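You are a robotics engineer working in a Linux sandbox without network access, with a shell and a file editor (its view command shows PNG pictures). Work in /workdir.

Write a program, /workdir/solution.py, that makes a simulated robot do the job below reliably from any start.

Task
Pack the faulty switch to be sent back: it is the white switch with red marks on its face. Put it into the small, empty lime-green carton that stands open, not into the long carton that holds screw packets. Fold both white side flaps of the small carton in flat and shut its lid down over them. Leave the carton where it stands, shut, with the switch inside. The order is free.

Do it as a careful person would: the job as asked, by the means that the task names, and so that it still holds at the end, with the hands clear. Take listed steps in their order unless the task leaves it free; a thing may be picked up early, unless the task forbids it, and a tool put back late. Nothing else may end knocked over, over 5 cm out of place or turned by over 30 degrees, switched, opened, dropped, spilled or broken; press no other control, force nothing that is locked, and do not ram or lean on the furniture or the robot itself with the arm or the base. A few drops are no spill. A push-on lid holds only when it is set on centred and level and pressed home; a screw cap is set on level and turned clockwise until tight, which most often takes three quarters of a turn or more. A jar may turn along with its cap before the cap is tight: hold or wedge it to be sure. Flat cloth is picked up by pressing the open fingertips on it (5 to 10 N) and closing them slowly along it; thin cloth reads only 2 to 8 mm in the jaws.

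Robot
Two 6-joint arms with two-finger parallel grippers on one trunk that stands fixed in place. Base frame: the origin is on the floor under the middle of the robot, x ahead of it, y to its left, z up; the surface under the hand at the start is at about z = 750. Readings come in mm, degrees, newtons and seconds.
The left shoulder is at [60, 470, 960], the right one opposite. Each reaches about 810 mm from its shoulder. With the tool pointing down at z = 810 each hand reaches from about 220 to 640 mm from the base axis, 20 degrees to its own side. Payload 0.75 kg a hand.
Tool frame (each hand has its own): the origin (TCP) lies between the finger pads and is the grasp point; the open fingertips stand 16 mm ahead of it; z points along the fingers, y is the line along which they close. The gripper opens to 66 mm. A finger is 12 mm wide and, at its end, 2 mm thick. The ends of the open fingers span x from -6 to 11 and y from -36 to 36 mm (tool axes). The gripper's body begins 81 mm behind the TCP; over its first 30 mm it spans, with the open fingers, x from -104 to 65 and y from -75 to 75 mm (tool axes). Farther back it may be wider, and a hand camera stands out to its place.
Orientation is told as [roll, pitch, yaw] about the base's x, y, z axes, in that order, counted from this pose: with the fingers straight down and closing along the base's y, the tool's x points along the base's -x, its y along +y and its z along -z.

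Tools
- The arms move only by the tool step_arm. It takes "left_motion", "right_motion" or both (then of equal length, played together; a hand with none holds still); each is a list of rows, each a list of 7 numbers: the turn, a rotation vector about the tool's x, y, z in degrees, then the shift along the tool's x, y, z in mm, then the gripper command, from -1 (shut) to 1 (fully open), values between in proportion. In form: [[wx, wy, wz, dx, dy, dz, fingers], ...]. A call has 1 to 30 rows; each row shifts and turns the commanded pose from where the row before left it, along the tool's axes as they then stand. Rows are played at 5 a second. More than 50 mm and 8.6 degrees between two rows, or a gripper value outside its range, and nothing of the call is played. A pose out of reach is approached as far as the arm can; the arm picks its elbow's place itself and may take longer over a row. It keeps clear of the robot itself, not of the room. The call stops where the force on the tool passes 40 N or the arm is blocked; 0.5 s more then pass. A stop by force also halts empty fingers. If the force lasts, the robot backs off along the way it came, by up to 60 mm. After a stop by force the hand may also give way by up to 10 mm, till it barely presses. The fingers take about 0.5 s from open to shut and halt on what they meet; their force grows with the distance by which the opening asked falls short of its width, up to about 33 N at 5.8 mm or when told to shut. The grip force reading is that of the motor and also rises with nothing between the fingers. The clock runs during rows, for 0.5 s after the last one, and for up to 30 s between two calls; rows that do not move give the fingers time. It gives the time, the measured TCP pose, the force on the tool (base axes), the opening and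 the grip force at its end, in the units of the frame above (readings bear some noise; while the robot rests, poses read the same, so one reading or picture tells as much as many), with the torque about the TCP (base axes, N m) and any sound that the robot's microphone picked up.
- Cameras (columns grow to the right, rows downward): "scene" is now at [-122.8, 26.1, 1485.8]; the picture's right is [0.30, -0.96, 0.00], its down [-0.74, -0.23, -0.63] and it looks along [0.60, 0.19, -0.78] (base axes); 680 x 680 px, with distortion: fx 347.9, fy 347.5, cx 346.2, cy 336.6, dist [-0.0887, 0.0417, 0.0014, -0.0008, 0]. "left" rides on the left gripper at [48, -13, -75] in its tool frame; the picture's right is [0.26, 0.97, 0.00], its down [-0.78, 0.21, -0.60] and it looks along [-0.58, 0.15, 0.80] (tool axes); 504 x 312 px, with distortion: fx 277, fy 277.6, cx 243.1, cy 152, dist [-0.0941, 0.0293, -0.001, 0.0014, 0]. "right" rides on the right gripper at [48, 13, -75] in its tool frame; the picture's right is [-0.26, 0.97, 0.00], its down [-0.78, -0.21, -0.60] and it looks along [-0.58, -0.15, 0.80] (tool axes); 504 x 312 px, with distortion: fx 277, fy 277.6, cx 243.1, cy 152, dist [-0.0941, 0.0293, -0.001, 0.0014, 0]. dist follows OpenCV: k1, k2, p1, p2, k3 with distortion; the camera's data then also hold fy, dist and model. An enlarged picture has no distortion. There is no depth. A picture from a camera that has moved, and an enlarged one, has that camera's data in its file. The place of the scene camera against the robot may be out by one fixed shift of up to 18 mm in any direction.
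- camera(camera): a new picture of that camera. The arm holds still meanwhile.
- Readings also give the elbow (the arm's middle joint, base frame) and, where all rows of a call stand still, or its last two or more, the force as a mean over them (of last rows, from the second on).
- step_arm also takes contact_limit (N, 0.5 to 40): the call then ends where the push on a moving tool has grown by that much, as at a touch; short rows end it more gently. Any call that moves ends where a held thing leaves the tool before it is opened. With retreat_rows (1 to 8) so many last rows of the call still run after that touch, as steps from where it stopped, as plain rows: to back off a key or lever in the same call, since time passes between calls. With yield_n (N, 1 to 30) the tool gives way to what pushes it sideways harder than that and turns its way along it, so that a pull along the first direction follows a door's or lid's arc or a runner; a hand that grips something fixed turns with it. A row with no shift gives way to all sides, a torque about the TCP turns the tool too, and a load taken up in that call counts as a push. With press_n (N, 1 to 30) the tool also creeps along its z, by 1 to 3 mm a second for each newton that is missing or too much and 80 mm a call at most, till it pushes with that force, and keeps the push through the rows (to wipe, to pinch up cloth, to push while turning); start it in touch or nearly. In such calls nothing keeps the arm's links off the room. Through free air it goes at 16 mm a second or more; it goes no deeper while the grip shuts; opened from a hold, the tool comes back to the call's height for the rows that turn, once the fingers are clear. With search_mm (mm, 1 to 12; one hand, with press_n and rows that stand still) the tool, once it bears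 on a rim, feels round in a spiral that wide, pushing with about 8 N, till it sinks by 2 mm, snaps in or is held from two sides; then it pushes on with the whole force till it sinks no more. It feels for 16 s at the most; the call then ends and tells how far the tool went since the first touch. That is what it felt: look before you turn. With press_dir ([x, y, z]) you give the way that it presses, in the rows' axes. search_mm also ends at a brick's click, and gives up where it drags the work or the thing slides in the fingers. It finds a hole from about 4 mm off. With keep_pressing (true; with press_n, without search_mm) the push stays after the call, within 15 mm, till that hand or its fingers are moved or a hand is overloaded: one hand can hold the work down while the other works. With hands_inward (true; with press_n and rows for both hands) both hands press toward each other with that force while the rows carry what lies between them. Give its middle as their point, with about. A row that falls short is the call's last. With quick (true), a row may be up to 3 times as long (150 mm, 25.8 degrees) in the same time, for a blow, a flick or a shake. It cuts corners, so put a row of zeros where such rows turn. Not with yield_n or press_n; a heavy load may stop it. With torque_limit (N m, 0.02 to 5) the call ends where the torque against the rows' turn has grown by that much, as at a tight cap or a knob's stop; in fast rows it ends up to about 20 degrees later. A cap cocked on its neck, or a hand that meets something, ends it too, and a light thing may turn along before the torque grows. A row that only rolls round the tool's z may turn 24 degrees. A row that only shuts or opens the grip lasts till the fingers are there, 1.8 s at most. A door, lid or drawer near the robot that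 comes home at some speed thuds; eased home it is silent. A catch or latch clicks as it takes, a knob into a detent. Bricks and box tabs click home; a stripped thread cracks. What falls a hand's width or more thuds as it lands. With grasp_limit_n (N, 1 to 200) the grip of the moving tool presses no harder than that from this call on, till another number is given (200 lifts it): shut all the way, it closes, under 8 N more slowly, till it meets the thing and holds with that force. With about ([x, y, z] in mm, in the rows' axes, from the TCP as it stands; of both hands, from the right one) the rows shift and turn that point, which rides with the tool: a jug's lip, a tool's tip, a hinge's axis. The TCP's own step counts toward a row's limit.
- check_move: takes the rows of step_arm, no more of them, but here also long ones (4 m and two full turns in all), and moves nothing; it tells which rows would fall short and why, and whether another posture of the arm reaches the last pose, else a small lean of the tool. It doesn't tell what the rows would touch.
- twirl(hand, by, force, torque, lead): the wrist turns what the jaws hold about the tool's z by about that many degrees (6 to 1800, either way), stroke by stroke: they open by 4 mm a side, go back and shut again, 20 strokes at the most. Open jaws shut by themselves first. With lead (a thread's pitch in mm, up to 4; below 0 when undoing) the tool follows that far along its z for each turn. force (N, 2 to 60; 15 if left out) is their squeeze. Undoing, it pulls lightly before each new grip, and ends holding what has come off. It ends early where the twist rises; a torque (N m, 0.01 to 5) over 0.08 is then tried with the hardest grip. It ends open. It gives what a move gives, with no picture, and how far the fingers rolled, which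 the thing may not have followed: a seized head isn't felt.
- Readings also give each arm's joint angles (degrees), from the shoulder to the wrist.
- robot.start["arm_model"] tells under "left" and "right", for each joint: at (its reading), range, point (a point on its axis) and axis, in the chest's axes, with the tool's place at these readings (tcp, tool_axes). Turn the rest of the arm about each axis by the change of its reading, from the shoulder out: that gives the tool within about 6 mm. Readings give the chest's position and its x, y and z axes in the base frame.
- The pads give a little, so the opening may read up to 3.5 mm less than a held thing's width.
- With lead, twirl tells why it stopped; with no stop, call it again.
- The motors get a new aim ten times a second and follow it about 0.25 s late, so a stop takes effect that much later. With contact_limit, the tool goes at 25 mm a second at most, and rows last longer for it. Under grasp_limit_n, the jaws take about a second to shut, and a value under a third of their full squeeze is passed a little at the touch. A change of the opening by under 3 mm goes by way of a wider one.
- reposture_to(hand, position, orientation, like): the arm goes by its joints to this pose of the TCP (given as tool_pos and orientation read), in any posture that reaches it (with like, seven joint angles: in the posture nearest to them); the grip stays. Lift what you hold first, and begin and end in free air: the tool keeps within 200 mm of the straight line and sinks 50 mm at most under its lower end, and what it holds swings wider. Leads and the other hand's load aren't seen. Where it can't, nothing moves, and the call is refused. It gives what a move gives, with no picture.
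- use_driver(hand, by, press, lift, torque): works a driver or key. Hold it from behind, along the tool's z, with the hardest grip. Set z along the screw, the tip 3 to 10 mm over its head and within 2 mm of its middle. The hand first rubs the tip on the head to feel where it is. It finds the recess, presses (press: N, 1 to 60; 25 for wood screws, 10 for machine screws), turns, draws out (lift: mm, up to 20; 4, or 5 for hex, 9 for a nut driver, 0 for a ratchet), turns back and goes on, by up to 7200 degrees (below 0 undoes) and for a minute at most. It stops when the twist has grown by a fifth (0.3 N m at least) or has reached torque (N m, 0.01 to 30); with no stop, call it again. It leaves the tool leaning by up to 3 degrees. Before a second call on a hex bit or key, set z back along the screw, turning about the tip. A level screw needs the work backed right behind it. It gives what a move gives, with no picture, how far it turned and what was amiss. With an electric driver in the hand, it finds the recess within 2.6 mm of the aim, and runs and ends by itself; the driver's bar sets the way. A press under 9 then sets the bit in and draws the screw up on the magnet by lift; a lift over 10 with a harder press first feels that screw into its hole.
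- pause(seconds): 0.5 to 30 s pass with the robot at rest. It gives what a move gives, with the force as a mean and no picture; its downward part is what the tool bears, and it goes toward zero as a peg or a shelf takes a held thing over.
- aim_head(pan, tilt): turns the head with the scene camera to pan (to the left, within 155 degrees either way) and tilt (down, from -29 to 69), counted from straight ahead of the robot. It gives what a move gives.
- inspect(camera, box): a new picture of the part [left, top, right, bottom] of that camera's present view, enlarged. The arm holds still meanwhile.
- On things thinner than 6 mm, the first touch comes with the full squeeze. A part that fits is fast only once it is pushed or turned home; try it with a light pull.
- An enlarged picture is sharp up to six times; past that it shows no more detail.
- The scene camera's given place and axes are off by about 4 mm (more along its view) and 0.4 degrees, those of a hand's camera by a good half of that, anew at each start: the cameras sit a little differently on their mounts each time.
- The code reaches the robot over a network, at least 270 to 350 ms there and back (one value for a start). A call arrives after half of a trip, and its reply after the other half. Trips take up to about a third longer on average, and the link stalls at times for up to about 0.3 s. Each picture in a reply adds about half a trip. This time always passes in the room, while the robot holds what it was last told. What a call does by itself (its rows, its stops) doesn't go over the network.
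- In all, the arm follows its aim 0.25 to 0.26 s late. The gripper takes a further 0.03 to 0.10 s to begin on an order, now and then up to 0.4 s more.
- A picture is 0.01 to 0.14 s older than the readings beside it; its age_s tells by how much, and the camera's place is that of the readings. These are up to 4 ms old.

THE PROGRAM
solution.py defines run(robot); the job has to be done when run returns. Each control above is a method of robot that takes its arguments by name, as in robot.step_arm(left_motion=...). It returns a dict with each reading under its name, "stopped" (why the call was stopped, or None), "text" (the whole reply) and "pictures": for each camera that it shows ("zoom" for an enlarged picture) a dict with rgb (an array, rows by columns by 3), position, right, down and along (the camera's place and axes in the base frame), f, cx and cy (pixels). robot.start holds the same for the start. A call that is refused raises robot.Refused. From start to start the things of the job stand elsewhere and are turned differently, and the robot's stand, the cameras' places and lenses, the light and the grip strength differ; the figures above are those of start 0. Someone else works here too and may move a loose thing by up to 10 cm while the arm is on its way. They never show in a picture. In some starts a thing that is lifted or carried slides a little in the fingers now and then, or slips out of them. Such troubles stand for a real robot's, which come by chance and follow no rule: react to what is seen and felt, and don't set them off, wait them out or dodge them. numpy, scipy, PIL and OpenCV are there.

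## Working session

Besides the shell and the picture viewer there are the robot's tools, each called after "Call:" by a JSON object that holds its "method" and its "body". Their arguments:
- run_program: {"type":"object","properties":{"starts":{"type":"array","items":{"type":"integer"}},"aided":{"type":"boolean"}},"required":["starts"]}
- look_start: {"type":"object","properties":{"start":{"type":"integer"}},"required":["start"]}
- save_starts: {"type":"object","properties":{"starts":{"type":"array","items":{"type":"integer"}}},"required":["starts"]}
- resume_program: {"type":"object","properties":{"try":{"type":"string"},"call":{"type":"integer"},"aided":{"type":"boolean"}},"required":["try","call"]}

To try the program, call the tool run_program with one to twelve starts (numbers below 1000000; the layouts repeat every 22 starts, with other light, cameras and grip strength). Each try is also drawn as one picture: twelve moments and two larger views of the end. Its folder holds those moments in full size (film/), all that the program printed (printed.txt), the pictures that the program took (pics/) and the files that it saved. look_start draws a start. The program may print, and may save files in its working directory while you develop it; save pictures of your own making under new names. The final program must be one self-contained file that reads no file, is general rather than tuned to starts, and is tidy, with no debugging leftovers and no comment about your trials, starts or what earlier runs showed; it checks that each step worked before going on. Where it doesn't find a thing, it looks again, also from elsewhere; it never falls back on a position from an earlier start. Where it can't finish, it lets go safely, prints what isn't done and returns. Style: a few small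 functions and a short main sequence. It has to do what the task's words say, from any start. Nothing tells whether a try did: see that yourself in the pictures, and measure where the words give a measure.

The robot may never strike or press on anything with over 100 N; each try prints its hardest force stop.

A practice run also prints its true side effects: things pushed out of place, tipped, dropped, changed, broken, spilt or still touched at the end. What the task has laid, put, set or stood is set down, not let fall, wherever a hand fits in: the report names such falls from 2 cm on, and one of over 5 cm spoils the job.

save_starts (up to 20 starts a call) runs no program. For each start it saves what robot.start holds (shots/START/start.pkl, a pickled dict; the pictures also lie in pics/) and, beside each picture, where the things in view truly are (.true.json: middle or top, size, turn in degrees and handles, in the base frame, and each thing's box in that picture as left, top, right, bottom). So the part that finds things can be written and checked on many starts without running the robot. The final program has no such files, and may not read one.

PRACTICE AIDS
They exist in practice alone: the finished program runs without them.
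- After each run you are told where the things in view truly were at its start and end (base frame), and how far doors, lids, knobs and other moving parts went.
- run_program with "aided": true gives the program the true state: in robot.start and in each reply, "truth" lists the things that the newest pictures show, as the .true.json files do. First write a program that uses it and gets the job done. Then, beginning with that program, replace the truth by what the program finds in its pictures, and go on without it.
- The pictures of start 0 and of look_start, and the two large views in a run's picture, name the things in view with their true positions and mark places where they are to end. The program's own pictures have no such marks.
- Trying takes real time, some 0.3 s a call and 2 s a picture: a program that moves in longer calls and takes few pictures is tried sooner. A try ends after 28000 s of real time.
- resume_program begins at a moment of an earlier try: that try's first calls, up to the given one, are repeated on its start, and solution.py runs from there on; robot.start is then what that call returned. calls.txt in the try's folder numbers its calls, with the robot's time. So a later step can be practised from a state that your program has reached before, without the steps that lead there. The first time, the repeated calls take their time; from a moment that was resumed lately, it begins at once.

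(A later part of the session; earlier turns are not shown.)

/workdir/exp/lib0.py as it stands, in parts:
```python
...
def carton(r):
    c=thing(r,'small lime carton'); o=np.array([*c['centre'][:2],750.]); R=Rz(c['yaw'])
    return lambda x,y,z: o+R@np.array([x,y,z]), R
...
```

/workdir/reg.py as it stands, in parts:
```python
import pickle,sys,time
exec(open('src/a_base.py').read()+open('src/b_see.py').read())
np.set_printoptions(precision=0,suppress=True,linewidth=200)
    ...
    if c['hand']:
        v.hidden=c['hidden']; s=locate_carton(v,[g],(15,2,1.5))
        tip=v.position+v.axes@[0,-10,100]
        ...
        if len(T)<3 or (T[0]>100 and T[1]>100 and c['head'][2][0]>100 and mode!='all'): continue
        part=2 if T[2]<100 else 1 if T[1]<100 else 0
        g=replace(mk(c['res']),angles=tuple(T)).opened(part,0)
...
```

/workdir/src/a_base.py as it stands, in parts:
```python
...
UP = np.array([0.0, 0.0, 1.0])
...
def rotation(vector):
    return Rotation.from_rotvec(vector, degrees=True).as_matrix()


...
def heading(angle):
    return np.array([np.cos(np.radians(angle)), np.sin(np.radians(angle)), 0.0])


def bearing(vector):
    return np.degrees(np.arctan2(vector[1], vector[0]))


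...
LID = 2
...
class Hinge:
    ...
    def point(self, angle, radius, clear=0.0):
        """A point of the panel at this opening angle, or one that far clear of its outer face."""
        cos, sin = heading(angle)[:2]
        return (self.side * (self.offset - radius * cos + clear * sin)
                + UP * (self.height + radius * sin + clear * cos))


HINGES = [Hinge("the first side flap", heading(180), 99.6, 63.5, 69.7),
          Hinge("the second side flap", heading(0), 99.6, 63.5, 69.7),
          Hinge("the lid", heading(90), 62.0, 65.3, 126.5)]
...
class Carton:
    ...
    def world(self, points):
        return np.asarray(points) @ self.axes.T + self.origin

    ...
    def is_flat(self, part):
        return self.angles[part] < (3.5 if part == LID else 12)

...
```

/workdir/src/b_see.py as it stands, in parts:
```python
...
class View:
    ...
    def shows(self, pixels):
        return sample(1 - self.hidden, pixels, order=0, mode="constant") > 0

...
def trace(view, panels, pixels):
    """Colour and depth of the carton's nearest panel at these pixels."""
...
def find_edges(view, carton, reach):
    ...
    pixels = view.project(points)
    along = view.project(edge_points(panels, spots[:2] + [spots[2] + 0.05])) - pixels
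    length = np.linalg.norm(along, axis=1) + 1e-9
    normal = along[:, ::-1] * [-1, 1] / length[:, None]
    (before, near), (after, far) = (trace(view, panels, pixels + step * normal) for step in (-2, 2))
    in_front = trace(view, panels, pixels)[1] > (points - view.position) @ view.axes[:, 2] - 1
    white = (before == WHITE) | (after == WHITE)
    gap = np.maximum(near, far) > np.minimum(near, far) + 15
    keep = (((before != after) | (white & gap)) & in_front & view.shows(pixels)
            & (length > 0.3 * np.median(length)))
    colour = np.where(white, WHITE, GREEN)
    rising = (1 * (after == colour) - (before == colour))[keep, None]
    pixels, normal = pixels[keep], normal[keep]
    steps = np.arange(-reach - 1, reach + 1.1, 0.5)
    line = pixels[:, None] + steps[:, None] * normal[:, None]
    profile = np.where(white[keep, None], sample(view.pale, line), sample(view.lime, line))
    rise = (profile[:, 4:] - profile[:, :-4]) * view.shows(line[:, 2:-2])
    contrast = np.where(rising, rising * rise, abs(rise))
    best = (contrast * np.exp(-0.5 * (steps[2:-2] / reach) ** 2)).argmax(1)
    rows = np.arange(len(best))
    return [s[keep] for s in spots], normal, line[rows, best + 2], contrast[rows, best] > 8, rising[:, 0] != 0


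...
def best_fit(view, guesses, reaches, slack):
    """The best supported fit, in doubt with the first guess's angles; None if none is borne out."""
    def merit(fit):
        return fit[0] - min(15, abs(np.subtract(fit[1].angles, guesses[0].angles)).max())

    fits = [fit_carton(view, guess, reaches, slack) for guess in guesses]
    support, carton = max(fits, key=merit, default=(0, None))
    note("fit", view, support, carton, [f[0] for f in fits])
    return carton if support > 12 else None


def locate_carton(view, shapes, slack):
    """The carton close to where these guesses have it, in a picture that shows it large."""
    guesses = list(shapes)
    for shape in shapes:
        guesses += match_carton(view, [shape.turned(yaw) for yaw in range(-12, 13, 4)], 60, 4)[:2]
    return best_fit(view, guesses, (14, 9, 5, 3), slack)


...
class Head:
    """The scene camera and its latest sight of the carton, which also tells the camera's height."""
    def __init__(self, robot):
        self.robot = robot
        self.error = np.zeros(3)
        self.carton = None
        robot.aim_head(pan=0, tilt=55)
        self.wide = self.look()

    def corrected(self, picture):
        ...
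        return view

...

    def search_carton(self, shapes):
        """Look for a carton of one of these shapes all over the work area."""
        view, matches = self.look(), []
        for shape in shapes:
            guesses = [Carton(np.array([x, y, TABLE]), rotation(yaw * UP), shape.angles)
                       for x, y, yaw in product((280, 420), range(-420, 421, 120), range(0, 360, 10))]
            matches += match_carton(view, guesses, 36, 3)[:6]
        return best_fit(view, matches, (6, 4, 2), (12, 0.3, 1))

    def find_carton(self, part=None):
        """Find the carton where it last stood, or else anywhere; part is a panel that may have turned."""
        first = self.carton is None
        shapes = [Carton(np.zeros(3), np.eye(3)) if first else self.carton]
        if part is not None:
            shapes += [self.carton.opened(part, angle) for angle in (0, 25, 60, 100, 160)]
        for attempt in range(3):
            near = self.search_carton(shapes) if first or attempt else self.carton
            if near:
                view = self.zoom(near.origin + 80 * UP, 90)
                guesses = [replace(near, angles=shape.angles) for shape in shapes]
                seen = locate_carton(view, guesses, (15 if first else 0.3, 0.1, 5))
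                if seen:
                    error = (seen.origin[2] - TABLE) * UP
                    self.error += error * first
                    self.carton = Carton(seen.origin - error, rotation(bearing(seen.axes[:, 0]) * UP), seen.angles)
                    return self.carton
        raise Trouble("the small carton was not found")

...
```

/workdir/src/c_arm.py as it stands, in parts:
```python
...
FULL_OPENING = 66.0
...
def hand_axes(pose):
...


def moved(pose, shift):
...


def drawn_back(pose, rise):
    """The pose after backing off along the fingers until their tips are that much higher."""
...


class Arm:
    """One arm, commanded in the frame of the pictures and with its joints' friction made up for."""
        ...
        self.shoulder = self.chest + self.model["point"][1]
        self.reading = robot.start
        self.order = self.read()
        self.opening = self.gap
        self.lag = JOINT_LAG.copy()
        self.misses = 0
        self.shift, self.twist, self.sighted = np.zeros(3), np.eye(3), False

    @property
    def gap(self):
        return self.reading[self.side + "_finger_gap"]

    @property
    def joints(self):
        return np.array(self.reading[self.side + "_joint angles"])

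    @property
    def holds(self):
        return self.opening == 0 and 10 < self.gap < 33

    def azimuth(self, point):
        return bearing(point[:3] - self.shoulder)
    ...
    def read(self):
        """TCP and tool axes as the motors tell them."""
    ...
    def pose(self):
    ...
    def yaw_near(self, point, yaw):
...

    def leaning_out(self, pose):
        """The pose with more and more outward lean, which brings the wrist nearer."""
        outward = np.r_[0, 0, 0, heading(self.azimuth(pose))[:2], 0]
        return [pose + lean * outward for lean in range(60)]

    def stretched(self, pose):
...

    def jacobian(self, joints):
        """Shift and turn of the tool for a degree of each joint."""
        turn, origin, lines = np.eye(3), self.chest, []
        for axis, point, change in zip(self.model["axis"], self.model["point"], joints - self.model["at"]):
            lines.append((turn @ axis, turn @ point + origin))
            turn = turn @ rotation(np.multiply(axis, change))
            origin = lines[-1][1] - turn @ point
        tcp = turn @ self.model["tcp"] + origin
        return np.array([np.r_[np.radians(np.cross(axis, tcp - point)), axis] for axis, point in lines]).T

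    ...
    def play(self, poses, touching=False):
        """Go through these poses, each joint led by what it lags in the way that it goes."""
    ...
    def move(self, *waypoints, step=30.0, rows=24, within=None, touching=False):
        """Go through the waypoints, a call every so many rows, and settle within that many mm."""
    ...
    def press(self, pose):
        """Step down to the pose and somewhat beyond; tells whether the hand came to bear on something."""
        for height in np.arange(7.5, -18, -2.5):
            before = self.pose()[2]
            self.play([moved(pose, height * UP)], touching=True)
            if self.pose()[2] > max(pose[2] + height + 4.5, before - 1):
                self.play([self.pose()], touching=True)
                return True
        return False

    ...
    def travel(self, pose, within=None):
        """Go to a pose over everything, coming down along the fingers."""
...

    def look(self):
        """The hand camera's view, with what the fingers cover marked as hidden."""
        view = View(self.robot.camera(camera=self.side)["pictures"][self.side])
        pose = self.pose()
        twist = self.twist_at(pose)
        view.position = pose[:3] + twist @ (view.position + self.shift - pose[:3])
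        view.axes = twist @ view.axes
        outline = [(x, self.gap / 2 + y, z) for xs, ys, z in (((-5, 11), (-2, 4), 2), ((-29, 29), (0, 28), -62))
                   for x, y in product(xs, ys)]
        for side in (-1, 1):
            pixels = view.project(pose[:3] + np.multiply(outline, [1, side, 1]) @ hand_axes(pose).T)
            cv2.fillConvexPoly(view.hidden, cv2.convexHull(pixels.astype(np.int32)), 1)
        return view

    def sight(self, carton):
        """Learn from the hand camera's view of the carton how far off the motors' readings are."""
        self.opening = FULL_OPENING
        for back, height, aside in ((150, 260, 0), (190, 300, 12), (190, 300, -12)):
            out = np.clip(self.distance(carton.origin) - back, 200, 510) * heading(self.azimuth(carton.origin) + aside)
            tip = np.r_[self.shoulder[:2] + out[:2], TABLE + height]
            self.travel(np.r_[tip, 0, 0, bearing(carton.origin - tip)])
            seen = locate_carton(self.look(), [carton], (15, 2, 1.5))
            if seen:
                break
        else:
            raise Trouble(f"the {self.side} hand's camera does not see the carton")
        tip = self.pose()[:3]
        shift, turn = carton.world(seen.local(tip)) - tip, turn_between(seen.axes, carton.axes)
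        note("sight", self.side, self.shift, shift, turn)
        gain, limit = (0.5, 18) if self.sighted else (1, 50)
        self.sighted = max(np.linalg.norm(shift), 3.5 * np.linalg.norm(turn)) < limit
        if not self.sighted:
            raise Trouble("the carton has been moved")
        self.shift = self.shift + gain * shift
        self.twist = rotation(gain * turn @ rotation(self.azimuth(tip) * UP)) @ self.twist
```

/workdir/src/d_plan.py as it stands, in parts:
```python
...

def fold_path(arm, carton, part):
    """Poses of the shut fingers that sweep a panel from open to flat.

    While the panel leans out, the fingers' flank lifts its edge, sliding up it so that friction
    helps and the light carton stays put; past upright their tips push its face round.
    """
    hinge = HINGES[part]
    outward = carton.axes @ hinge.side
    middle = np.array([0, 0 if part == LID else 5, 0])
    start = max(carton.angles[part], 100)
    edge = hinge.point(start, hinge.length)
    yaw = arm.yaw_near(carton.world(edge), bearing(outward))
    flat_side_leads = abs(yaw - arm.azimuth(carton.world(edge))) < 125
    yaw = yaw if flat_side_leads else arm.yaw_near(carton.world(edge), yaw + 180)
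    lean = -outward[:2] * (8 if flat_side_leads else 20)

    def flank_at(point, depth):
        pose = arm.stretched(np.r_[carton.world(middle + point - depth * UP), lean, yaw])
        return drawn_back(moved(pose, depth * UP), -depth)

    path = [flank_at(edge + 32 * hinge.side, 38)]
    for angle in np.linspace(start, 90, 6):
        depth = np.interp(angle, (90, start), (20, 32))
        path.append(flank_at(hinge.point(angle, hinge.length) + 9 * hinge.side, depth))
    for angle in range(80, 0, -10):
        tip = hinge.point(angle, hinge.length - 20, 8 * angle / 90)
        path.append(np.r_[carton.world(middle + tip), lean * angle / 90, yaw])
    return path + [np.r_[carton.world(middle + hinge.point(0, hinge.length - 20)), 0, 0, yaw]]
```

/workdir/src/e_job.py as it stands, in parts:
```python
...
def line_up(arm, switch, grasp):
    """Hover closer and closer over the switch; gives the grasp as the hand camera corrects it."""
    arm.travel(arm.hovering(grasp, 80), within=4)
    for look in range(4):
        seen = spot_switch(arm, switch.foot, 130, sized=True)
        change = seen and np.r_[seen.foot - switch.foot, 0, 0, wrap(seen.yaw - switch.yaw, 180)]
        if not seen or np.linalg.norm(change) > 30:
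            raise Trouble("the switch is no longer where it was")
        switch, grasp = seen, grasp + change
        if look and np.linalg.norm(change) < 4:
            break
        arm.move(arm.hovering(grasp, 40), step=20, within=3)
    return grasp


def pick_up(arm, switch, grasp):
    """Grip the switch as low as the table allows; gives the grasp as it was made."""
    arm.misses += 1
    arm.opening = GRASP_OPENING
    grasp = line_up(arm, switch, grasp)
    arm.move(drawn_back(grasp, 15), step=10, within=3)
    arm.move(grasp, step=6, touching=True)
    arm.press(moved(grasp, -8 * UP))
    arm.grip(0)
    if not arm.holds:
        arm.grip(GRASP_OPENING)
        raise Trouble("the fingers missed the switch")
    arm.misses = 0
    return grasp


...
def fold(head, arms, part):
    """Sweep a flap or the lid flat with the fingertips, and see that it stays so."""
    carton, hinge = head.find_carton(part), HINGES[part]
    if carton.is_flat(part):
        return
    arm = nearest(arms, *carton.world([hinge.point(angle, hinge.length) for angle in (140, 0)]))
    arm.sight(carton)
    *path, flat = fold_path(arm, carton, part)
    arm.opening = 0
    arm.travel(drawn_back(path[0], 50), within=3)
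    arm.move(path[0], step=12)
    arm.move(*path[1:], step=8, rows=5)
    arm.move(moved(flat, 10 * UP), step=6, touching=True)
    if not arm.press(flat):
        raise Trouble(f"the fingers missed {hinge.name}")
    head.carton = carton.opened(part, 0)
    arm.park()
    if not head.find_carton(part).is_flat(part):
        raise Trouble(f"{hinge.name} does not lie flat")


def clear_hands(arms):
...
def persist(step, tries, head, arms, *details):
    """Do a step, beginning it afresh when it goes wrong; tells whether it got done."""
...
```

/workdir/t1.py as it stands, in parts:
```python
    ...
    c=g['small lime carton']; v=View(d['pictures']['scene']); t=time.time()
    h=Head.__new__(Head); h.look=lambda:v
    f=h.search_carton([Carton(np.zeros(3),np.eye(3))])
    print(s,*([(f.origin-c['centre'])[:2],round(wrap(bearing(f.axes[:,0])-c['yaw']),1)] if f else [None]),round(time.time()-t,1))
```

```bash
cd /workdir && cut -c6-120 /tmp/z0.txt | awk 'NR%2==1 || /^46/' | head -50
```

```text
tart28 9 089_zoom 135.0 [-0.0, 130.2, 130.6] [ -1. 131. 131.] [135.0, 135.0, 128.5, 114.5, 69.0, 69.0] 1.9
tart28 12 120_zoom 186.0 [-0.0, -0.0, 130.9] [ -0.  -0. 131.] [186.0, 186.0, 186.0, 149.5, 111.5, 75.0] 2.6
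tart28 15 150_zoom 84.5 [0.0, 0.0, -0.0] [0. 0. 1.] [82.0, 82.0, 47.5, -334.0, -333.5, -302.0] 1.8
tart30 12 130_zoom 157.5 [-0.0, 130.2, 130.6] [  0. 131. 130.] [157.5, 157.5, 157.5, 111.5, 91.5, 102.5] 1.9
tart30 15 153_zoom 185.5 [-0.0, -0.0, 130.8] [  0.   1. 130.] [184.5, 184.5, 174.0, 146.5, 155.5, 124.5] 1.8
tart35 7 054_zoom 162.0 [-0.0, 130.2, 130.9] [  1. 130. 132.] [161.5, 161.5, 140.5, 111.5, 49.0, 35.5] 1.8
tart35 9 091_zoom 157.0 [-0.0, 130.3, 131.2] [  1. 131. 133.] [155.5, 155.5, 149.5, 108.5, 59.5, 63.0] 2.2
tart35 11 093_zoom 165.5 [-0.0, 130.3, 131.2] [  1. 131. 133.] [165.5, 165.5, 147.0, 98.0, 54.5, 57.0] 1.9
tart35 14 121_zoom 211.0 [-0.0, -0.0, 131.4] [ -0.  -0. 133.] [206.0, 206.0, 211.0, 163.5, 146.0, 105.5] 1.8
tart36 11 129_zoom 219.5 [-0.0, 130.2, 130.6] [ -0. 131. 130.] [219.5, 219.5, 217.5, 177.0, 182.0, 102.0] 1.8
tart36 14 158_zoom 229.0 [-0.0, -0.0, 130.9] [ -0.   0. 130.] [229.0, 229.0, 193.0, 192.5, 151.0, 149.5] 1.6
tart36 17 186_zoom 111.0 [0.0, 0.0, -0.0] [0. 0. 0.] [111.0, 111.0, 83.0, -311.5, -277.5, -212.5] 1.6
tart38 12 131_zoom 174.0 [-0.0, 130.2, 130.5] [ -0. 132. 123.] [169.0, 169.0, 174.0, 128.5, 79.5, 65.0] 2.1
tart38 15 157_zoom 175.0 [-0.0, -0.0, 130.8] [  1.   3. 124.] [171.5, 171.5, 175.0, 119.5, 170.5, 118.5] 2.9
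tart40 11 138_zoom 243.5 [-0.0, 130.2, 130.6] [ -0. 131. 131.] [242.0, 242.0, 243.5, 198.0, 143.0, 139.5] 2.8
tart40 14 165_zoom 248.5 [-0.0, -0.0, 130.9] [ -0.  -0. 131.] [248.5, 248.5, 246.0, 197.5, 208.5, 141.0] 3.1
tart40 17 194_zoom 117.0 [0.0, 0.0, -0.0] [-5.  0. -0.] [117.0, 117.0, 109.0, -118.5, -225.0, -215.0] 2.6
tart42 12 092_zoom 241.5 [-0.0, 130.2, 130.5] [  0. 131. 131.] [241.5, 241.5, 216.5, 212.0, 153.0, 148.0] 3.2
tart42 15 117_zoom 280.0 [-0.0, -0.0, 130.7] [  0.   1. 131.] [280.0, 280.0, 277.5, 227.0, 194.5, 176.0] 3.3
tart44 9 100_zoom 178.0 [-0.0, 130.2, 131.0] [  1. 131. 133.] [175.5, 175.5, 178.0, 129.5, 129.5, 118.5] 2.8
tart44 12 129_zoom 211.0 [-0.0, -0.0, 131.3] [ -0.  -0. 133.] [211.0, 211.0, 211.0, 158.5, 111.0, 106.0] 2.8
tart44 15 158_zoom 101.0 [0.0, 0.0, -0.0] [-5.  0.  0.] [99.0, 99.0, 47.0, -inf, -310.5, -252.5] 2.8
tart46 13 161_zoom 204.0 [-0.0, 130.2, 130.6] [  0. 131. 130.] [204.0, 204.0, 204.0, 159.0, 163.5, 92.0] 2.2
tart46 16 189_zoom 221.5 [-0.0, -0.0, 130.9] [  0.   0. 130.] [221.5, 221.5, 214.0, 178.5, 126.0, 128.5] 2.1
tart46 19 220_zoom 108.5 [0.0, 0.0, -0.0] [ 2.  2. 18.] [93.5, 93.5, -116.0, -284.0, -264.0, -232.5] 2.5
tart46 22 250_zoom 110.5 [0.0, 0.0, -0.0] [0. 0. 1.] [110.5, 110.5, 118.0, -314.0, -259.5, -228.5] 2.8
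tart48 9 086_zoom 166.0 [-0.0, 130.3, 130.7] [ -0. 130. 131.] [166.0, 166.0, 163.5, 139.0, 151.5, 95.0] 3.3
tart48 12 115_zoom 190.5 [-0.0, -0.0, 131.0] [ -0.  -0. 131.] [190.5, 190.5, 190.5, 140.0, 103.5, 108.5] 2.5
tart48 15 145_zoom 81.0 [-0.0, -0.0, 0.3] [0. 0. 1.] [81.0, 81.0, 86.0, -266.5, -268.0, -239.5] 2.2
tart53 10 097_zoom 80.0 [-0.0, 130.5, 130.5] [ -0. 130. 132.] [74.0, 74.0, 77.5, 6.5, 2.0, -7.5] 2.5
tart53 13 125_zoom 148.5 [-0.0, -0.0, 130.8] [ -0.  -0. 132.] [146.0, 146.0, 146.0, 117.0, 113.0, -190.0] 2.0
```

```bash
cd /workdir && python3 - <<'EOF'
p='src/b_see.py'; s=open(p).read()
s=s.replace('''    return [s[keep] for s in spots], normal, line[rows, best + 2], contrast[rows, best] > 8, rising[:, 0] != 0
''','''    due = rising[:, 0] != 0
    return [s[keep] for s in spots], normal, line[rows, best + 2], contrast[rows, best] > np.where(due, TH, 8), due
''')
open(p,'w').write(s)
s=open('reg.py').read()
s=s.replace("LAST={}","LAST={}; import os; TH=float(os.environ.get('TH',8))")
s=s.replace("        part=2 if","        if mode=='lid' and T[2]>20: continue\n        part=2 if")
open('reg.py','w').write(s)
EOF
TH=18 python3 reg.py lid > /tmp/z1.txt & TH=30 python3 reg.py lid > /tmp/z2.txt; wait; cut -c6-120 /tmp/z1.txt;  cut -c6-120 /tmp/z2.txt
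```

```text
tart28 15 150_zoom 50.0 [0.0, 0.0, -0.0] [0. 0. 1.] [50.0, 50.0, 47.0, -334.5, -360.5, -331.5] 2.7
tart30 17 179_zoom 122.5 [0.0, 0.0, -0.0] [ 1.  0. -1.] [122.5, 122.5, 122.5, 29.5, -121.5, -198.0] 2.5
tart35 16 146_zoom 119.0 [0.0, 0.0, -0.0] [-3.  0.  0.] [119.0, 119.0, 119.0, 36.0, 34.5, -219.0] 2.1
tart36 17 186_zoom 81.0 [0.0, 0.0, -0.0] [0. 0. 0.] [81.0, 81.0, 69.0, -329.0, -276.5, -259.5] 2.6
tart38 17 181_zoom 79.0 [0.0, 0.0, -0.0] [-0.  0.  1.] [79.0, 79.0, 56.0, -367.5, -350.5, -244.0] 2.1
tart40 17 194_zoom 102.0 [0.0, 0.0, -0.0] [-5.  0. -0.] [102.0, 102.0, 96.5, -180.0, -229.0, -236.5] 2.5
tart42 17 145_zoom 94.0 [0.0, 0.0, -0.0] [-4.  0. -1.] [94.0, 94.0, 91.5, 23.0, -157.0, -221.0] 2.4
tart44 15 158_zoom 98.0 [0.0, 0.0, -0.0] [-5.  0.  0.] [98.0, 98.0, 85.0, -inf, -311.0, -263.5] 2.3
tart46 18 219_zoom 26.0 [0.0, 0.0, -0.0] [0. 0. 0.] [26.0, 26.0, 35.0, -310.0, -273.5, -237.5] 2.3
tart46 19 220_zoom 26.0 [0.0, 0.0, -0.0] [0. 0. 0.] [26.0, 26.0, -111.5, -307.0, -274.0, -239.5] 2.2
tart46 21 249_zoom 26.0 [0.0, 0.0, -0.0] [0. 0. 1.] [21.0, 21.0, -54.0, -302.5, -270.0, -240.5] 2.6
tart46 22 250_zoom 26.0 [0.0, 0.0, -0.0] [0. 0. 1.] [26.0, 26.0, 31.5, -296.0, -273.0, -242.5] 2.5
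tart46 24 277_zoom 39.0 [0.0, 0.0, -0.0] [-0.  0. 12.] [26.0, 26.0, 39.0, -290.0, -298.0, -241.0] 2.7
tart48 15 145_zoom 80.0 [-0.0, -0.0, 0.3] [0. 0. 1.] [80.0, 80.0, 61.5, -300.5, -285.0, -257.0] 2.6
tart53 15 154_zoom 105.0 [0.1, 0.1, -0.0] [0. 0. 2.] [104.0, 104.0, 102.5, -38.0, -296.0, -225.0] 2.5
tart28 15 150_zoom -90.0 [0.0, 0.0, -0.0] None [-90.0, -90.0, -101.5, -331.5, -363.0, -328.0] 2.5
tart30 17 179_zoom 56.5 [0.0, 0.0, -0.0] [-2.  0. -1.] [49.5, 49.5, 56.5, -57.5, -82.5, -184.5] 2.0
tart35 16 146_zoom 49.0 [0.0, 0.0, -0.0] [-3. -0.  0.] [44.0, 44.0, 49.0, -33.5, -60.5, -213.0] 1.7
tart36 17 186_zoom -71.0 [0.0, 0.0, -0.0] None [-71.0, -71.0, -92.5, -332.5, -278.0, -238.0] 2.3
tart38 17 181_zoom -24.5 [0.0, 0.0, -0.0] None [-24.5, -24.5, -43.0, -inf, -283.5, -246.5] 1.7
tart40 17 194_zoom -3.0 [0.0, 0.0, -0.0] None [-7.0, -7.0, -3.0, -inf, -inf, -245.5] 2.6
tart42 17 145_zoom -5.0 [0.0, 0.0, -0.0] None [-5.5, -5.5, -8.0, -112.5, -164.0, -223.0] 2.9
tart44 15 158_zoom -40.5 [0.0, 0.0, -0.0] None [-40.5, -40.5, -48.0, -inf, -324.5, -282.0] 2.4
tart46 18 219_zoom -74.0 [0.0, 0.0, -0.0] None [-74.0, -74.0, -161.0, -315.5, -297.5, -268.0] 2.6
tart46 19 220_zoom -68.0 [0.0, 0.0, -0.0] None [-68.0, -68.0, -164.0, -299.0, -311.0, -260.0] 2.9
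tart46 21 249_zoom -63.0 [0.0, 0.0, -0.0] None [-69.0, -69.0, -156.5, -inf, -310.5, -269.0] 2.8
tart46 22 250_zoom -69.0 [0.0, 0.0, -0.0] None [-69.0, -69.0, -167.0, -305.0, -306.5, -270.0] 2.7
tart46 24 277_zoom -63.0 [0.0, 0.0, -0.0] None [-63.0, -63.0, -158.0, -316.0, -304.5, -272.0] 2.5
tart48 15 145_zoom -68.5 [-0.0, -0.0, 0.3] None [-68.5, -68.5, -101.5, -inf, -315.0, -inf] 2.2
tart53 15 154_zoom 27.0 [0.1, 0.1, -0.0] [0. 0. 2.] [27.0, 27.0, 24.0, -97.0, -297.5, -256.0] 2.5
```

```bash
cd /workdir && python3 - <<'EOF'
p='src/b_see.py'; s=open(p).read()
s=s.replace('''    keep = (((before != after) | (white & gap)) & in_front & view.shows(pixels)
''','''    wide = (trace(view, panels, pixels - WD * normal)[0] == before) & (trace(view, panels, pixels + WD * normal)[0] == after)
    keep = (((before != after) | (white & gap)) & in_front & wide & view.shows(pixels)
''')
open(p,'w').write(s)
s=open('reg.py').read()
s=s.replace("LAST={};","LAST={}; import os; WD=float(os.environ.get('WD',2));")
open('reg.py','w').write(s)
EOF
TH=8 WD=5 python3 reg.py lid > /tmp/z1.txt & TH=14 WD=6 python3 reg.py lid > /tmp/z2.txt; wait; cut -c6-120 /tmp/z1.txt;  cut -c6-120 /tmp/z2.txt
```

```text
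tart28 15 150_zoom 98.5 [0.0, 0.0, -0.0] [0. 0. 1.] [98.5, 98.5, 53.5, -278.0, -269.0, -254.5] 3.1
tart30 17 179_zoom 94.0 [0.0, 0.0, -0.0] [-3.  0. -1.] [87.5, 87.5, 86.5, 22.5, -85.0, -185.5] 3.1
tart35 16 146_zoom 119.0 [0.0, 0.0, -0.0] [-3.  0.  0.] [119.0, 119.0, 119.0, 34.5, 34.5, -172.5] 2.5
tart36 17 186_zoom 109.0 [0.0, 0.0, -0.0] [0. 0. 0.] [109.0, 109.0, 74.0, -263.0, -224.0, -201.5] 2.8
tart38 17 181_zoom 109.0 [0.0, 0.0, -0.0] [-0.  0.  1.] [109.0, 109.0, 86.5, -238.5, -236.5, -232.5] 2.4
tart40 17 194_zoom 115.0 [0.0, 0.0, -0.0] [-4.  0. -0.] [115.0, 115.0, 109.5, -129.0, -214.5, -181.5] 1.8
tart42 17 145_zoom 99.0 [0.0, 0.0, -0.0] [-4.  0. -1.] [99.0, 99.0, 94.5, 43.0, -149.5, -207.5] 1.9
tart44 15 158_zoom 100.0 [0.0, 0.0, -0.0] [-5.  0.  0.] [100.0, 100.0, 85.5, -inf, -269.0, -256.0] 3.1
tart46 18 219_zoom 103.5 [0.0, 0.0, -0.0] [-0.  0.  1.] [103.5, 103.5, -94.5, -256.5, -216.0, -212.0] 3.2
tart46 19 220_zoom 105.5 [0.0, 0.0, -0.0] [0. 0. 1.] [105.5, 105.5, -92.5, -275.0, -206.5, -210.5] 3.3
tart46 21 249_zoom 103.5 [0.0, 0.0, -0.0] [0. 0. 1.] [103.5, 103.5, -88.5, -277.5, -223.5, -212.5] 3.3
tart46 22 250_zoom 108.5 [0.0, 0.0, -0.0] [0. 0. 1.] [108.5, 108.5, -89.5, -246.5, -228.5, -214.0] 3.2
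tart46 24 277_zoom 93.5 [0.0, 0.0, -0.0] [0. 0. 0.] [93.5, 93.5, -91.5, -262.0, -228.5, -214.5] 3.1
tart48 15 145_zoom 88.5 [-0.0, -0.0, 0.3] [0. 0. 1.] [88.5, 88.5, 77.5, -295.0, -228.5, -233.5] 2.9
tart53 15 154_zoom 103.5 [0.1, 0.1, -0.0] [0. 0. 0.] [103.5, 103.5, 97.0, -98.5, -301.5, -203.0] 2.9
tart28 15 150_zoom 100.0 [0.0, 0.0, -0.0] [0. 0. 1.] [100.0, 100.0, 62.0, -239.5, -286.5, -254.5] 2.8
tart30 17 179_zoom 87.5 [0.0, 0.0, -0.0] [-0.  0. -1.] [87.5, 87.5, 89.0, 29.5, -107.5, -184.0] 2.8
tart35 16 146_zoom 119.0 [0.0, 0.0, -0.0] [-3.  0.  0.] [119.0, 119.0, 119.0, 32.0, 34.5, -123.5] 2.7
tart36 17 186_zoom 106.0 [0.0, 0.0, -0.0] [0. 0. 0.] [106.0, 106.0, 75.0, -261.5, -224.5, -190.0] 2.8
tart38 17 181_zoom 109.0 [0.0, 0.0, -0.0] [0. 0. 1.] [109.0, 109.0, 85.5, -228.5, -251.0, -247.5] 1.8
tart40 17 194_zoom 115.0 [0.0, 0.0, -0.0] [-4.  0. -0.] [115.0, 115.0, 106.0, -112.5, -216.0, -169.5] 2.9
tart42 17 145_zoom 102.0 [0.0, 0.0, -0.0] [-4.  0. -1.] [99.0, 99.0, 102.0, 32.0, -144.5, -206.5] 2.6
tart44 15 158_zoom 96.5 [0.0, 0.0, -0.0] [-5.  0.  0.] [96.5, 96.5, 92.0, -inf, -277.0, -223.5] 2.1
tart46 18 219_zoom 49.0 [0.0, 0.0, -0.0] [0. 0. 1.] [49.0, 49.0, -94.5, -256.0, -222.5, -227.0] 2.2
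tart46 19 220_zoom 61.0 [0.0, 0.0, -0.0] [-0.  0.  0.] [61.0, 61.0, -82.0, -257.0, -244.0, -222.5] 2.5
tart46 21 249_zoom 64.0 [0.0, 0.0, -0.0] [0. 0. 1.] [64.0, 64.0, -81.0, -263.5, -220.0, -214.0] 2.6
tart46 22 250_zoom 64.0 [0.0, 0.0, -0.0] [0. 0. 0.] [64.0, 64.0, -74.0, -254.5, -215.0, -224.5] 2.0
tart46 24 277_zoom 66.0 [0.0, 0.0, -0.0] [0. 0. 0.] [66.0, 66.0, -84.0, -264.0, -241.0, -213.0] 2.1
tart48 15 145_zoom 83.0 [-0.0, -0.0, 0.3] [0. 0. 1.] [83.0, 83.0, 76.5, -270.5, -246.0, -238.5] 2.1
tart53 15 154_zoom 102.5 [0.1, 0.1, -0.0] [0. 0. 0.] [102.5, 102.5, 101.0, -54.0, -259.5, -204.0] 1.9
```

```bash
cd /workdir && python3 - <<'EOF'
p='src/b_see.py'; s=open(p).read()
s=s.replace('''    wide = (trace(view, panels, pixels - WD * normal)[0] == before) & (trace(view, panels, pixels + WD * normal)[0] == after)
''','''    wide = np.equal([trace(view, panels, pixels + step * normal)[0] for step in (-5, 5)], [before, after]).all(0)
''').replace('''    due = rising[:, 0] != 0
    return [s[keep] for s in spots], normal, line[rows, best + 2], contrast[rows, best] > np.where(due, TH, 8), due
''','''    return [s[keep] for s in spots], normal, line[rows, best + 2], contrast[rows, best] > 8, rising[:, 0] != 0
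''')
open(p,'w').write(s)
s=open('reg.py').read()
s=s.replace("locate_carton(v,[g],(15,2,1.5))","locate_carton(v,[g]+[replace(g,origin=g.origin+d) for d in product((-12,12),repeat=3)],(15,2,1.5))")
open('reg.py','w').write(s)
EOF
python3 reg.py hand > /tmp/h1.txt & python3 reg.py head > /tmp/z1.txt; wait; sed 's/array//g; s/[][(),]//g; s/\. / /g' /tmp/h1.txt | cut -c6-130;  sed 's/[][(),]//g; s/\. / /g; s/\.0//g' /tmp/z1.txt| cut -c6-120 | awk '$7>100 && NR%2' 
```

```text
tart28 3 010_right 135.0  7 -8 -6 -1 -1  1 135.0 133.5 129.0 127.0 3.5
tart28 4 014_left 146.0  8 -7 -6 -1 -2 -2 146.0 146.0 146.0 146.0 2.3
tart28 8 063_left 136.0  8 -6 -6 -1 -2 -2 136.0 136.0 136.0 135.0 2.3
tart28 11 093_left 158.5   7 -10  -5 -0 -2 -1 158.5 156.5 156.5 156.5 2.6
tart28 14 123_left 176.5   5 -12  -5 -0 -3 -1 176.5 176.5 174.5 174.5 2.5
tart30 3 010_right 139.0 -3  5  3 -2  1 -2 139.0 139.0 139.0 139.0 2.7
tart30 4 014_left 215.5 -0 18  4 1 1 2 215.5 215.5 214.5 214.5 2.8
tart30 10 106_left 188.0  1 18  4 1 2 2 188.0 185.5 180.5 180.5 2.6
tart30 13 133_left 210.5 -0 17  4 1 1 2 210.5 210.5 207.5 207.5 3.2
tart30 16 155_left 214.5 -8 13  1  2 -1  2 214.5 213.0 212.0 212.0 4.0
tart31 3 009_right 158.0  5  1 -2 -2 -1 -2 158.0 158.0 158.0 158.0 3.6
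tart31 4 013_left 106.5 -2  4 -0  2 -0 -1 106.5 106.0 106.0 105.0 4.0
tart35 3 010_right 117.5 13  3  5  1 -1  0 117.5 117.5 117.5 117.5 4.0
tart35 4 014_left 133.5 14 -7  9 -0 -1 -1 133.5 132.5 131.0 131.0 3.8
tart35 6 032_right 138.0 12  4  6  1 -1  0 138.0 137.0 137.0 135.5 3.8
tart35 12 096_right 151.5 8 7 4  1 -2 -0 151.5 151.5 150.0 150.0 3.7
tart35 15 123_right 189.5 9 7 3  1 -2 -0 189.5 188.0 186.5 185.5 3.5
tart36 3 009_right 156.5 15 11  5  0 -1  3 156.5 156.5 156.5 156.5 3.4
tart36 4 013_left 146.5 14 -1  3 -1  0  3 146.5 146.0 146.0 144.0 3.5
tart36 10 109_left 141.5 13 -2  3 -1  0  3 141.5 141.5 141.5 141.5 2.7
tart36 13 133_left 149.5 10 -9  2  0 -1  3 149.5 149.5 149.5 148.5 3.4
tart36 16 161_left 179.5 12 -6  4 -0 -0  3 179.5 179.5 169.5 168.0 3.5
tart38 3 010_right 98.0 18 -4 -6  1 -2 -2 98.0 95.5 95.5 95.5 2.8
tart38 4 014_left 134.0  10 -11   6 -2  1 -0 134.0 134.0 134.0 131.5 2.9
tart38 10 109_left 145.0  10 -10   5 -2  1 -0 145.0 143.5 143.5 143.5 2.9
tart38 13 134_left 139.5  10 -16   8 -1  1  0 139.5 138.5 137.0 136.0 2.7
tart38 16 160_left 153.0   9 -18   9 -1  1  0 153.0 153.0 153.0 153.0 2.7
tart40 3 010_right 138.5  4 -3 -2 1 1 3 138.5 135.5 134.0 134.0 2.6
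tart40 4 014_left 181.0   5 -13  -1 -0 -1  1 181.0 174.5 173.0 173.0 2.9
tart40 10 112_left 139.5   6 -10  -6 -1 -2  1 139.5 139.0 138.5 138.5 3.0
tart40 13 142_left 161.0   5 -11  -6 -1 -2  0 161.0 160.5 159.0 158.5 3.1
tart40 16 169_left 203.5   1 -17  -1  1 -2  1 203.5 202.0 201.5 200.5 3.6
tart42 3 010_right 149.0 -12 -11   2 -1  1  4 149.0 149.0 148.0 148.0 2.7
tart42 4 014_left 217.5 -11  -9   4 -2  0  1 217.5 215.0 215.0 215.0 3.0
tart42 8 064_right 129.5 -11 -11   0 -1  1  4 129.5 118.5 118.5 116.0 2.8
tart42 10 069_right 127.0 -11 -11   1 -1  1  4 127.0 126.0 121.0 115.0 2.8
tart42 13 095_left 205.5 -13 -10   4 -1 -1  0 205.5 205.0 200.5 200.5 2.8
tart42 16 120_left 218.0 -16 -15   6 -0 -1  1 218.0 217.5 215.5 209.5 3.0
tart44 3 010_right 211.0  0 15  3  1  1 -1 211.0 210.0 207.5 207.5 3.0
tart44 4 014_left 114.5 -1 12  0 -0  1 -2 114.5 114.5 114.0 114.0 3.3
tart44 8 071_left 141.0 -1 11  2 -0  1 -2 141.0 141.0 141.0 141.0 3.0
tart44 11 104_left 168.0 -2 11  4 -0  1 -2 168.0 167.0 167.0 167.0 3.4
tart44 14 133_left 145.0 -3 14 -3 -1  0 -2 145.0 145.0 144.0 144.0 3.4
tart46 3 010_right 113.0 12  8 -4 -1 -1 -1 113.0 112.5 112.0 110.5 3.4
tart46 4 014_left 128.5 16 11  3 2 0 0 128.5 128.5 128.5 127.5 3.3
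tart46 11 134_right 112.0 13  7 -2 -0  0 -1 112.0 112.0 112.0 112.0 3.3
tart46 14 163_right 135.5 13  7 -1 -0  0 -1 135.5 133.0 133.0 133.0 2.5
tart46 17 191_right 174.5  9  7 -7  0 -1 -1 174.5 173.5 173.5 173.5 3.5
tart46 20 223_right 85.5  9 17 -5 -2 -1 -2 85.5 80.5 79.0 77.5 3.1
tart46 23 252_right 65.0  7  9 -6 -0 -1 -1 65.0 64.5 58.0 56.5 3.2
tart48 3 010_right 118.0  7 11  1 -1 -2 -0 118.0 118.0 118.0 118.0 2.7
tart48 4 014_left 196.5 2 8 0  1 -1 -1 196.5 196.5 196.5 196.5 4.0
tart48 8 061_left 212.5  1  8 -0  1 -1 -1 212.5 212.5 212.5 211.0 3.1
tart48 11 090_right 130.0  6 11  2 -2 -1 -0 130.0 130.0 130.0 130.0 2.4
tart48 14 119_left 213.5  5 11 -2 -0 -0 -1 213.5 205.5 204.0 204.0 2.8
tart53 3 010_right 161.0 -0 -7 -2 -2 -1 -3 161.0 161.0 160.0 160.0 2.5
tart53 4 014_left 100.0 -1 -3 -4  2 -1 -1 100.0 99.5 98.5 97.5 2.5
tart53 8 071_left 101.0 -0 -2 -5  2 -1 -1 101.0 101.0 101.0 101.0 2.6
tart53 11 100_left 117.5 -1 -4 -3  3 -1 -2 117.5 113.5 112.5 112.5 2.7
tart53 14 128_left 135.0  3 -3 -2  3  0 -2 135.0 135.0 133.5 133.5 2.4
tart28 9 089_zoom 153.5 -0 130.2 130.6  -1 131 130 153.5 153.5 148.5 107.5 95.5 69 3.1
tart28 12 120_zoom 174.5 -0 -0 130.9   0   0 130 174.5 174.5 174.5 137.5 110.5 76 2
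tart30 12 130_zoom 130.5 -0 130.2 130.6  -0 131 130 130.5 130.5 127 93 69.5 77.5 1.9
tart30 15 153_zoom 162.5 -0 -0 130.8   0   1 130 162.5 162.5 162.5 128.5 133.5 103.5 1.9
tart35 7 054_zoom 142 -0 130.2 130.9   1 130 132 134.5 134.5 125 83 45 30 1.9
tart35 9 091_zoom 127.5 -0 130.3 131.2   1 131 133 125 125 123.5 83.5 34 40 2.1
tart35 11 093_zoom 132.5 -0 130.3 131.2   1 131 133 131 131 121 82.5 39.5 55.5 2.4
tart35 14 121_zoom 185 -0 -0 131.4   0  -0 133 176.5 176.5 185 135 121.5 84 2.6
tart36 11 129_zoom 195.5 -0 130.2 130.6  -0 131 130 195.5 195.5 195 161.5 170.5 91.5 2.4
tart36 14 158_zoom 218.5 -0 -0 130.9  -0   0 130 218.5 218.5 217.5 178.5 138.5 140 2.9
tart38 12 131_zoom 165.5 -0 130.2 130.5  -1 132 129 165.5 165.5 163 127 65 63.5 2.1
tart38 15 157_zoom 183 -0 -0 130.8  -0   1 127 183 183 181 147 152 100 2.2
tart40 11 138_zoom 211.5 -0 130.2 130.6  -0 131 131 211 211 211.5 170 113.5 112.5 1.9
tart40 14 165_zoom 215 -0 -0 130.9  -0  -0 131 213.5 213.5 210 173.5 180.5 113.5 1.8
tart42 12 092_zoom 191 -0 130.2 130.5   1 131 130 191 191 163.5 162 103 110.5 2.3
tart42 15 117_zoom 209.5 -0 -0 130.7   1   2 130 198.5 198.5 209.5 162.5 166 136 2.1
tart44 9 100_zoom 135.5 -0 130.2 131   0 130 132 131.5 131.5 135.5 94 95 111 3.4
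tart44 12 129_zoom 160.5 -0 -0 131.3  -0   0 133 159 159 159 112.5 52.5 62 3.4
tart46 13 161_zoom 197.5 -0 130.2 130.6   0 131 129 197.5 197.5 196 155 156.5 87 2
tart46 16 189_zoom 205.5 -0 -0 130.9   0   0 130 205.5 205.5 205.5 169.5 113.5 117.5 1.9
tart48 9 086_zoom 152.5 -0 130.3 130.7   0 130 131 151 151 152.5 129 136.5 83 2.4
tart48 12 115_zoom 176 -0 -0 131  -0  -0 131 176 176 176 129 96.5 105 2.3
tart53 10 097_zoom 99.5 -0 130.5 130.5  -1 130 132 99.5 99.5 92.5 18 13.5 10 3.1
tart53 13 125_zoom 155.5 -0 -0 130.8  -0  -0 132 153 153 155.5 135.5 131 -160 3.1
```

```bash
cd /workdir && python3 t1.py $(seq 0 2 39) > /tmp/s1.txt & cd /workdir; python3 t1.py $(seq 1 2 39) > /tmp/s2.txt; wait; cat /tmp/s1.txt /tmp/s2.txt | awk '{$1=$1};1' | cut -c1-90
```

```text
[-60 -50 -57 -44 -88 -48] 0 None 1.8
[140 137 140 142 144 142] 2 [-1.8 -1.9] -0.8 1.7
[156 154 158 153 148 152] 4 [-6.2 3.2] 0.4 1.5
[205 205 205 202 206 -16] 6 [0.2 5.8] 0.0 1.6
[-134 -167 -26 189 -180 -115] 8 [ 8.3 12.6] -0.3 2.2
[280 282 276 282 282 284] 10 [1.1 0.8] 0.4 1.8
[222 222 222 212 216 218] 12 [ 2.3 13.1] 0.3 1.6
[228 228 228 228 230 230] 14 [1.8 2.7] -0.7 1.7
[204 204 204 204 204 206] 16 [11.3 -6.1] -0.1 2.2
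[255 231 253 2 186 234] 18 [9.5 3.4] -0.7 2.4
[208 207 208 207 191 -36] 20 [ 2.3 -3.3] 0.3 2.4
[ -83 -65 214 -148 -72 -58] 22 [12.6 5.8] -0.2 2.3
[151 153 154 168 151 151] 24 [-8.8 9.2] -0.6 2.3
[143 133 146 134 151 132] 26 [-10.4 2. ] -0.5 2.1
[200 202 202 200 204 200] 28 [ 3.8 -0.7] 0.4 2.2
[ -42 199 192 -101 -153 195] 30 [-1.2 13.3] 0.2 2.5
[ 250 248 246 258 -156 254] 32 [9.1 7.2] 0.4 2.5
[ 214 214 216 210 217 -103] 34 [ 6.7 -9.8] 0.1 2.1
[224 224 224 224 224 226] 36 [13. 1.1] -0.8 1.7
[194 193 196 194 196 -76] 38 [ 8.5 -9.2] 0.0 1.4
[164 160 160 162 166 148] 1 [-17. -2.3] -1.0 2.4
[186 196 186 186 192 30] 3 [1. 9.4] -0.1 2.2
[ 226 222 214 214 26 -191] 5 [0.4 4.3] 0.2 2.1
[ 218 211 208 -210 -81 209] 7 [0.2 5.6] -0.7 2.3
[248 278 273 274 265 -8] 9 [-0.5 1.7] 1.0 2.2
[212 206 214 212 197 208] 11 [-7.2 -1.5] -1.0 2.3
[204 216 144 -39 202 203] 13 [-3.9 2.6] 0.3 1.9
[ 198 202 202 200 -160 184] 15 [2.1 7.9] -0.3 1.7
[230 230 233 228 228 226] 17 [ 6.7 -9.4] -1.1 1.7
[178 164 183 183 174 -18] 19 [ -7.7 -14.3] -0.6 1.5
[276 272 265 263 274 264] 21 [4.1 1.5] 0.6 1.7
[234 231 226 220 238 234] 23 [6.4 1.4] -0.9 1.5
[240 240 234 234 238 240] 25 [-5.5 -9.5] -0.3 1.7
[236 236 236 13 236 10] 27 [14. 7.1] 0.5 1.6
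[220 219 218 134 -84 219] 29 [9.6 4.3] -0.5 1.7
[ 228 2 0 -142 -10 -2] 31 [-4.5 3.8] 0.9 1.4
[216 216 222 220 218 222] 33 [-6.3 2.5] -0.7 1.6
[206 206 208 206 208 202] 35 [10.1 2. ] 0.7 1.6
[176 162 202 208 194 -28] 37 [ 8.7 -3.4] -0.1 1.9
[222 218 218 222 201 209] 39 [9.9 6.9] -0.7 1.9
```

```bash
cd /workdir && cp -r src src_v2 && python3 - <<'EOF'
p='src/c_arm.py'; s=open(p).read()
a=s.index('    def leaning_out'); b=s.index('    def jacobian')
s=s[:a]+'''    def stretched(self, pose, offset=(0, 0, 0)):
        """The pose shifted along the tool's axes, with as much more outward lean as the arm needs."""
        def leant(lean):
            turned = pose + np.r_[0, 0, 0, lean * heading(self.azimuth(pose))[:2], 0]
            return moved(turned, hand_axes(turned) @ offset)

        return next(filter(self.reaches, map(leant, range(60))), leant(0))

    def hovering(self, pose, back):
        """The pose drawn back, and a little aside so that the hand camera sees where the tips will be."""
        return self.stretched(pose, (0.25 * (back - 15), 0, -back))

'''+s[b:]
s=s.replace('''        for height in np.arange(7.5, -18, -2.5):
            before = self.pose()[2]
            self.play([moved(pose, height * UP)], touching=True)
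            if self.pose()[2] > max(pose[2] + height + 4.5, before - 1):
''','''        firm = max(self.upthrust, 8) + 12
        for height in np.arange(7.5, -18, -2.5):
            before = self.pose()[2]
            self.play([moved(pose, height * UP)], touching=True)
            if self.upthrust > firm or self.pose()[2] > max(pose[2] + height + 4.5, before - 1):
''')
s=s.replace('''    @property
    def joints(self):''','''    @property
    def upthrust(self):
        return self.reading[self.side + "_ft_force"][2]

    @property
    def joints(self):''')
s=s.replace('''            seen = locate_carton(self.look(), [carton], (15, 2, 1.5))
''','''            guesses = [replace(carton, origin=carton.origin + shift) for shift in product((-12, 12), repeat=3)]
            seen = locate_carton(self.look(), [carton] + guesses, (15, 2, 1.5))
''')
open(p,'w').write(s)

p='src/b_see.py'; s=open(p).read()
s=s.replace("return carton if support > 12 else None","return carton if support > 45 else None")
s=s.replace('''        robot.aim_head(pan=0, tilt=55)
        self.wide = self.look()
''','''        self.wide = None
''')
s=s.replace('''    def look(self):
        self.wide = self.corrected(self.robot.camera(camera="scene")["pictures"]["scene"])
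        return self.wide

''','''    def look(self, pan):
        self.robot.aim_head(pan=pan, tilt=55)
        self.wide = self.corrected(self.robot.camera(camera="scene")["pictures"]["scene"])
        return self.wide

''')
s=s.replace('''    def search_carton(self, shapes):
        """Look for a carton of one of these shapes all over the work area."""
        view, matches = self.look(), []
''','''    def search_carton(self, shapes, pan):
        """Look for a carton of one of these shapes all over the work area."""
        view, matches = self.look(pan), []
''').replace("36, 3)[:6]","36, 3)[:12]")
s=s.replace('''        for attempt in range(3):
            near = self.search_carton(shapes) if first or attempt else self.carton
''','''        for pan in (None, 0, 20, -20):
            near = self.carton if pan is None else self.search_carton(shapes, pan)
''')
s=s.replace('''                    self.carton = Carton(seen.origin - error, rotation(bearing(seen.axes[:, 0]) * UP), seen.angles)
''','''                    angles = tuple(0 if seen.is_flat(i) else angle for i, angle in enumerate(seen.angles))
                    self.carton = Carton(seen.origin - error, rotation(bearing(seen.axes[:, 0]) * UP), angles)
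''')
open(p,'w').write(s)

p='src/d_plan.py'; s=open(p).read()
a=s.index('def fold_path')
s=s[:a]+'''def fold_path(arm, carton, part):
    """Poses of the open hand that sweep a panel from open to flat with the inside of one finger.

    While the panel leans out, the finger lifts its edge, sliding up it so that friction helps
    and the light carton stays put; past upright the fingertip pushes its face round.
    """
    hinge = HINGES[part]
    outward = carton.axes @ hinge.side
    yaws = [arm.yaw_near(carton.origin, bearing(outward) + turn) for turn in (90, -90)]
    yaw = min(yaws, key=lambda yaw: abs(yaw - arm.azimuth(carton.origin)))
    aside = -FULL_OPENING / 2 * heading(yaw + 90) @ outward
    middle = np.array([0, 0 if part == LID else -5, 0])

    def finger_at(point, depth, lean):
        return arm.stretched(np.r_[carton.world(middle + point), -lean * outward[:2], yaw], (0, aside, depth))

    start = max(carton.angles[part], 110)
    path = [finger_at(hinge.point(start, hinge.length) + 12 * hinge.side, 20 + 0.24 * hinge.length, 8)]
    for angle, share in zip(np.linspace(start, 90, 6), (0.14, 0.095, 0.055, 0.03, 0.01, 0)):
        path.append(finger_at(hinge.point(angle, hinge.length), 20 + share * hinge.length, 8))
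    for angle in range(80, -1, -10):
        path.append(finger_at(hinge.point(angle, hinge.length - 22, 1), 0, 4 + angle / 22))
    return path


'''
open(p,'w').write(s)

p='src/e_job.py'; s=open(p).read()
s=s.replace('''    arm.move(grasp, step=6, touching=True)
    arm.press(moved(grasp, -8 * UP))
''','''    arm.press(grasp)
''')
s=s.replace('''    arm.opening = 0
    arm.travel(drawn_back(path[0], 50), within=3)
''','''    arm.travel(drawn_back(path[0], 70), within=3)
''')
s=s.replace("arm.hovering(grasp, 80)","arm.hovering(grasp, 85)").replace("arm.hovering(grasp, 40)","arm.hovering(grasp, 45)")
open(p,'w').write(s)
EOF
sed -i 's/h.look=lambda:v/h.look=lambda p:v/; s/np.eye(3))\])/np.eye(3))],0)/' t1.py
cat > exp/fold_only.py <<'EOF'


def run(robot):
    arms = [Arm(robot, side) for side in ("right", "left")]
    clear_hands(arms)
    head = Head(robot)
    head.find_carton()
    for part in range(3):
        persist(fold, 1, head, arms, part)
EOF
./build.sh exp/fold_only.py; python3 -c "
import json
for s in range(22):
    t=json.load(open(f'shots/{s}/pics/000_scene.true.json'))['things']; g={x['name']:x for x in t}; c=g['small lime carton']
    print(s,c['centre'][:2],c['yaw'],'lid out',(c['yaw']+270)%360-180,g.get('red-crossed returned switch',{}).get('centre'))"
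```

```text
0 [394.0, 218.0] 76.0 lid out 166.0 [292.0, -86.0, 758.0]
1 [375.0, 59.0] -76.0 lid out 14.0 [438.0, -184.0, 758.0]
2 [360.0, -111.0] -75.0 lid out 15.0 [254.0, -483.0, 758.0]
3 [363.0, 37.0] 15.0 lid out 105.0 [371.0, -246.0, 758.0]
4 [389.0, -19.0] -35.0 lid out 55.0 [357.0, -210.0, 758.0]
5 [320.0, -58.0] 107.0 lid out -163.0 [306.0, -291.0, 758.0]
6 [284.0, 105.0] -101.0 lid out -11.0 [420.0, -26.0, 758.0]
7 [331.0, -34.0] 32.0 lid out 122.0 [401.0, -210.0, 758.0]
8 [368.0, 114.0] 115.0 lid out -155.0 [399.0, -169.0, 758.0]
9 [411.0, 244.0] -165.0 lid out -75.0 [383.0, 56.0, 758.0]
10 [360.0, 81.0] -3.0 lid out 87.0 [436.0, -199.0, 758.0]
11 [308.0, -158.0] -88.0 lid out 2.0 [359.0, -444.0, 758.0]
12 [370.0, -39.0] 12.0 lid out 102.0 [372.0, -448.0, 758.0]
13 [437.0, -191.0] 67.0 lid out 157.0 [455.0, -357.0, 758.0]
14 [355.0, 253.0] -39.0 lid out 51.0 [447.0, -154.0, 758.0]
15 [322.0, 18.0] 64.0 lid out 154.0 [387.0, -189.0, 758.0]
16 [300.0, 152.0] -86.0 lid out 4.0 [349.0, -99.0, 758.0]
17 [308.0, -44.0] -83.0 lid out 7.0 [333.0, -470.0, 758.0]
18 [338.0, 123.0] 133.0 lid out -137.0 [273.0, -228.0, 758.0]
19 [358.0, -120.0] 33.0 lid out 123.0 [481.0, -346.0, 758.0]
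20 [340.0, 50.0] 112.0 lid out -158.0 [377.0, -164.0, 758.0]
21 [307.0, -93.0] 70.0 lid out 160.0 [297.0, -282.0, 758.0]
```

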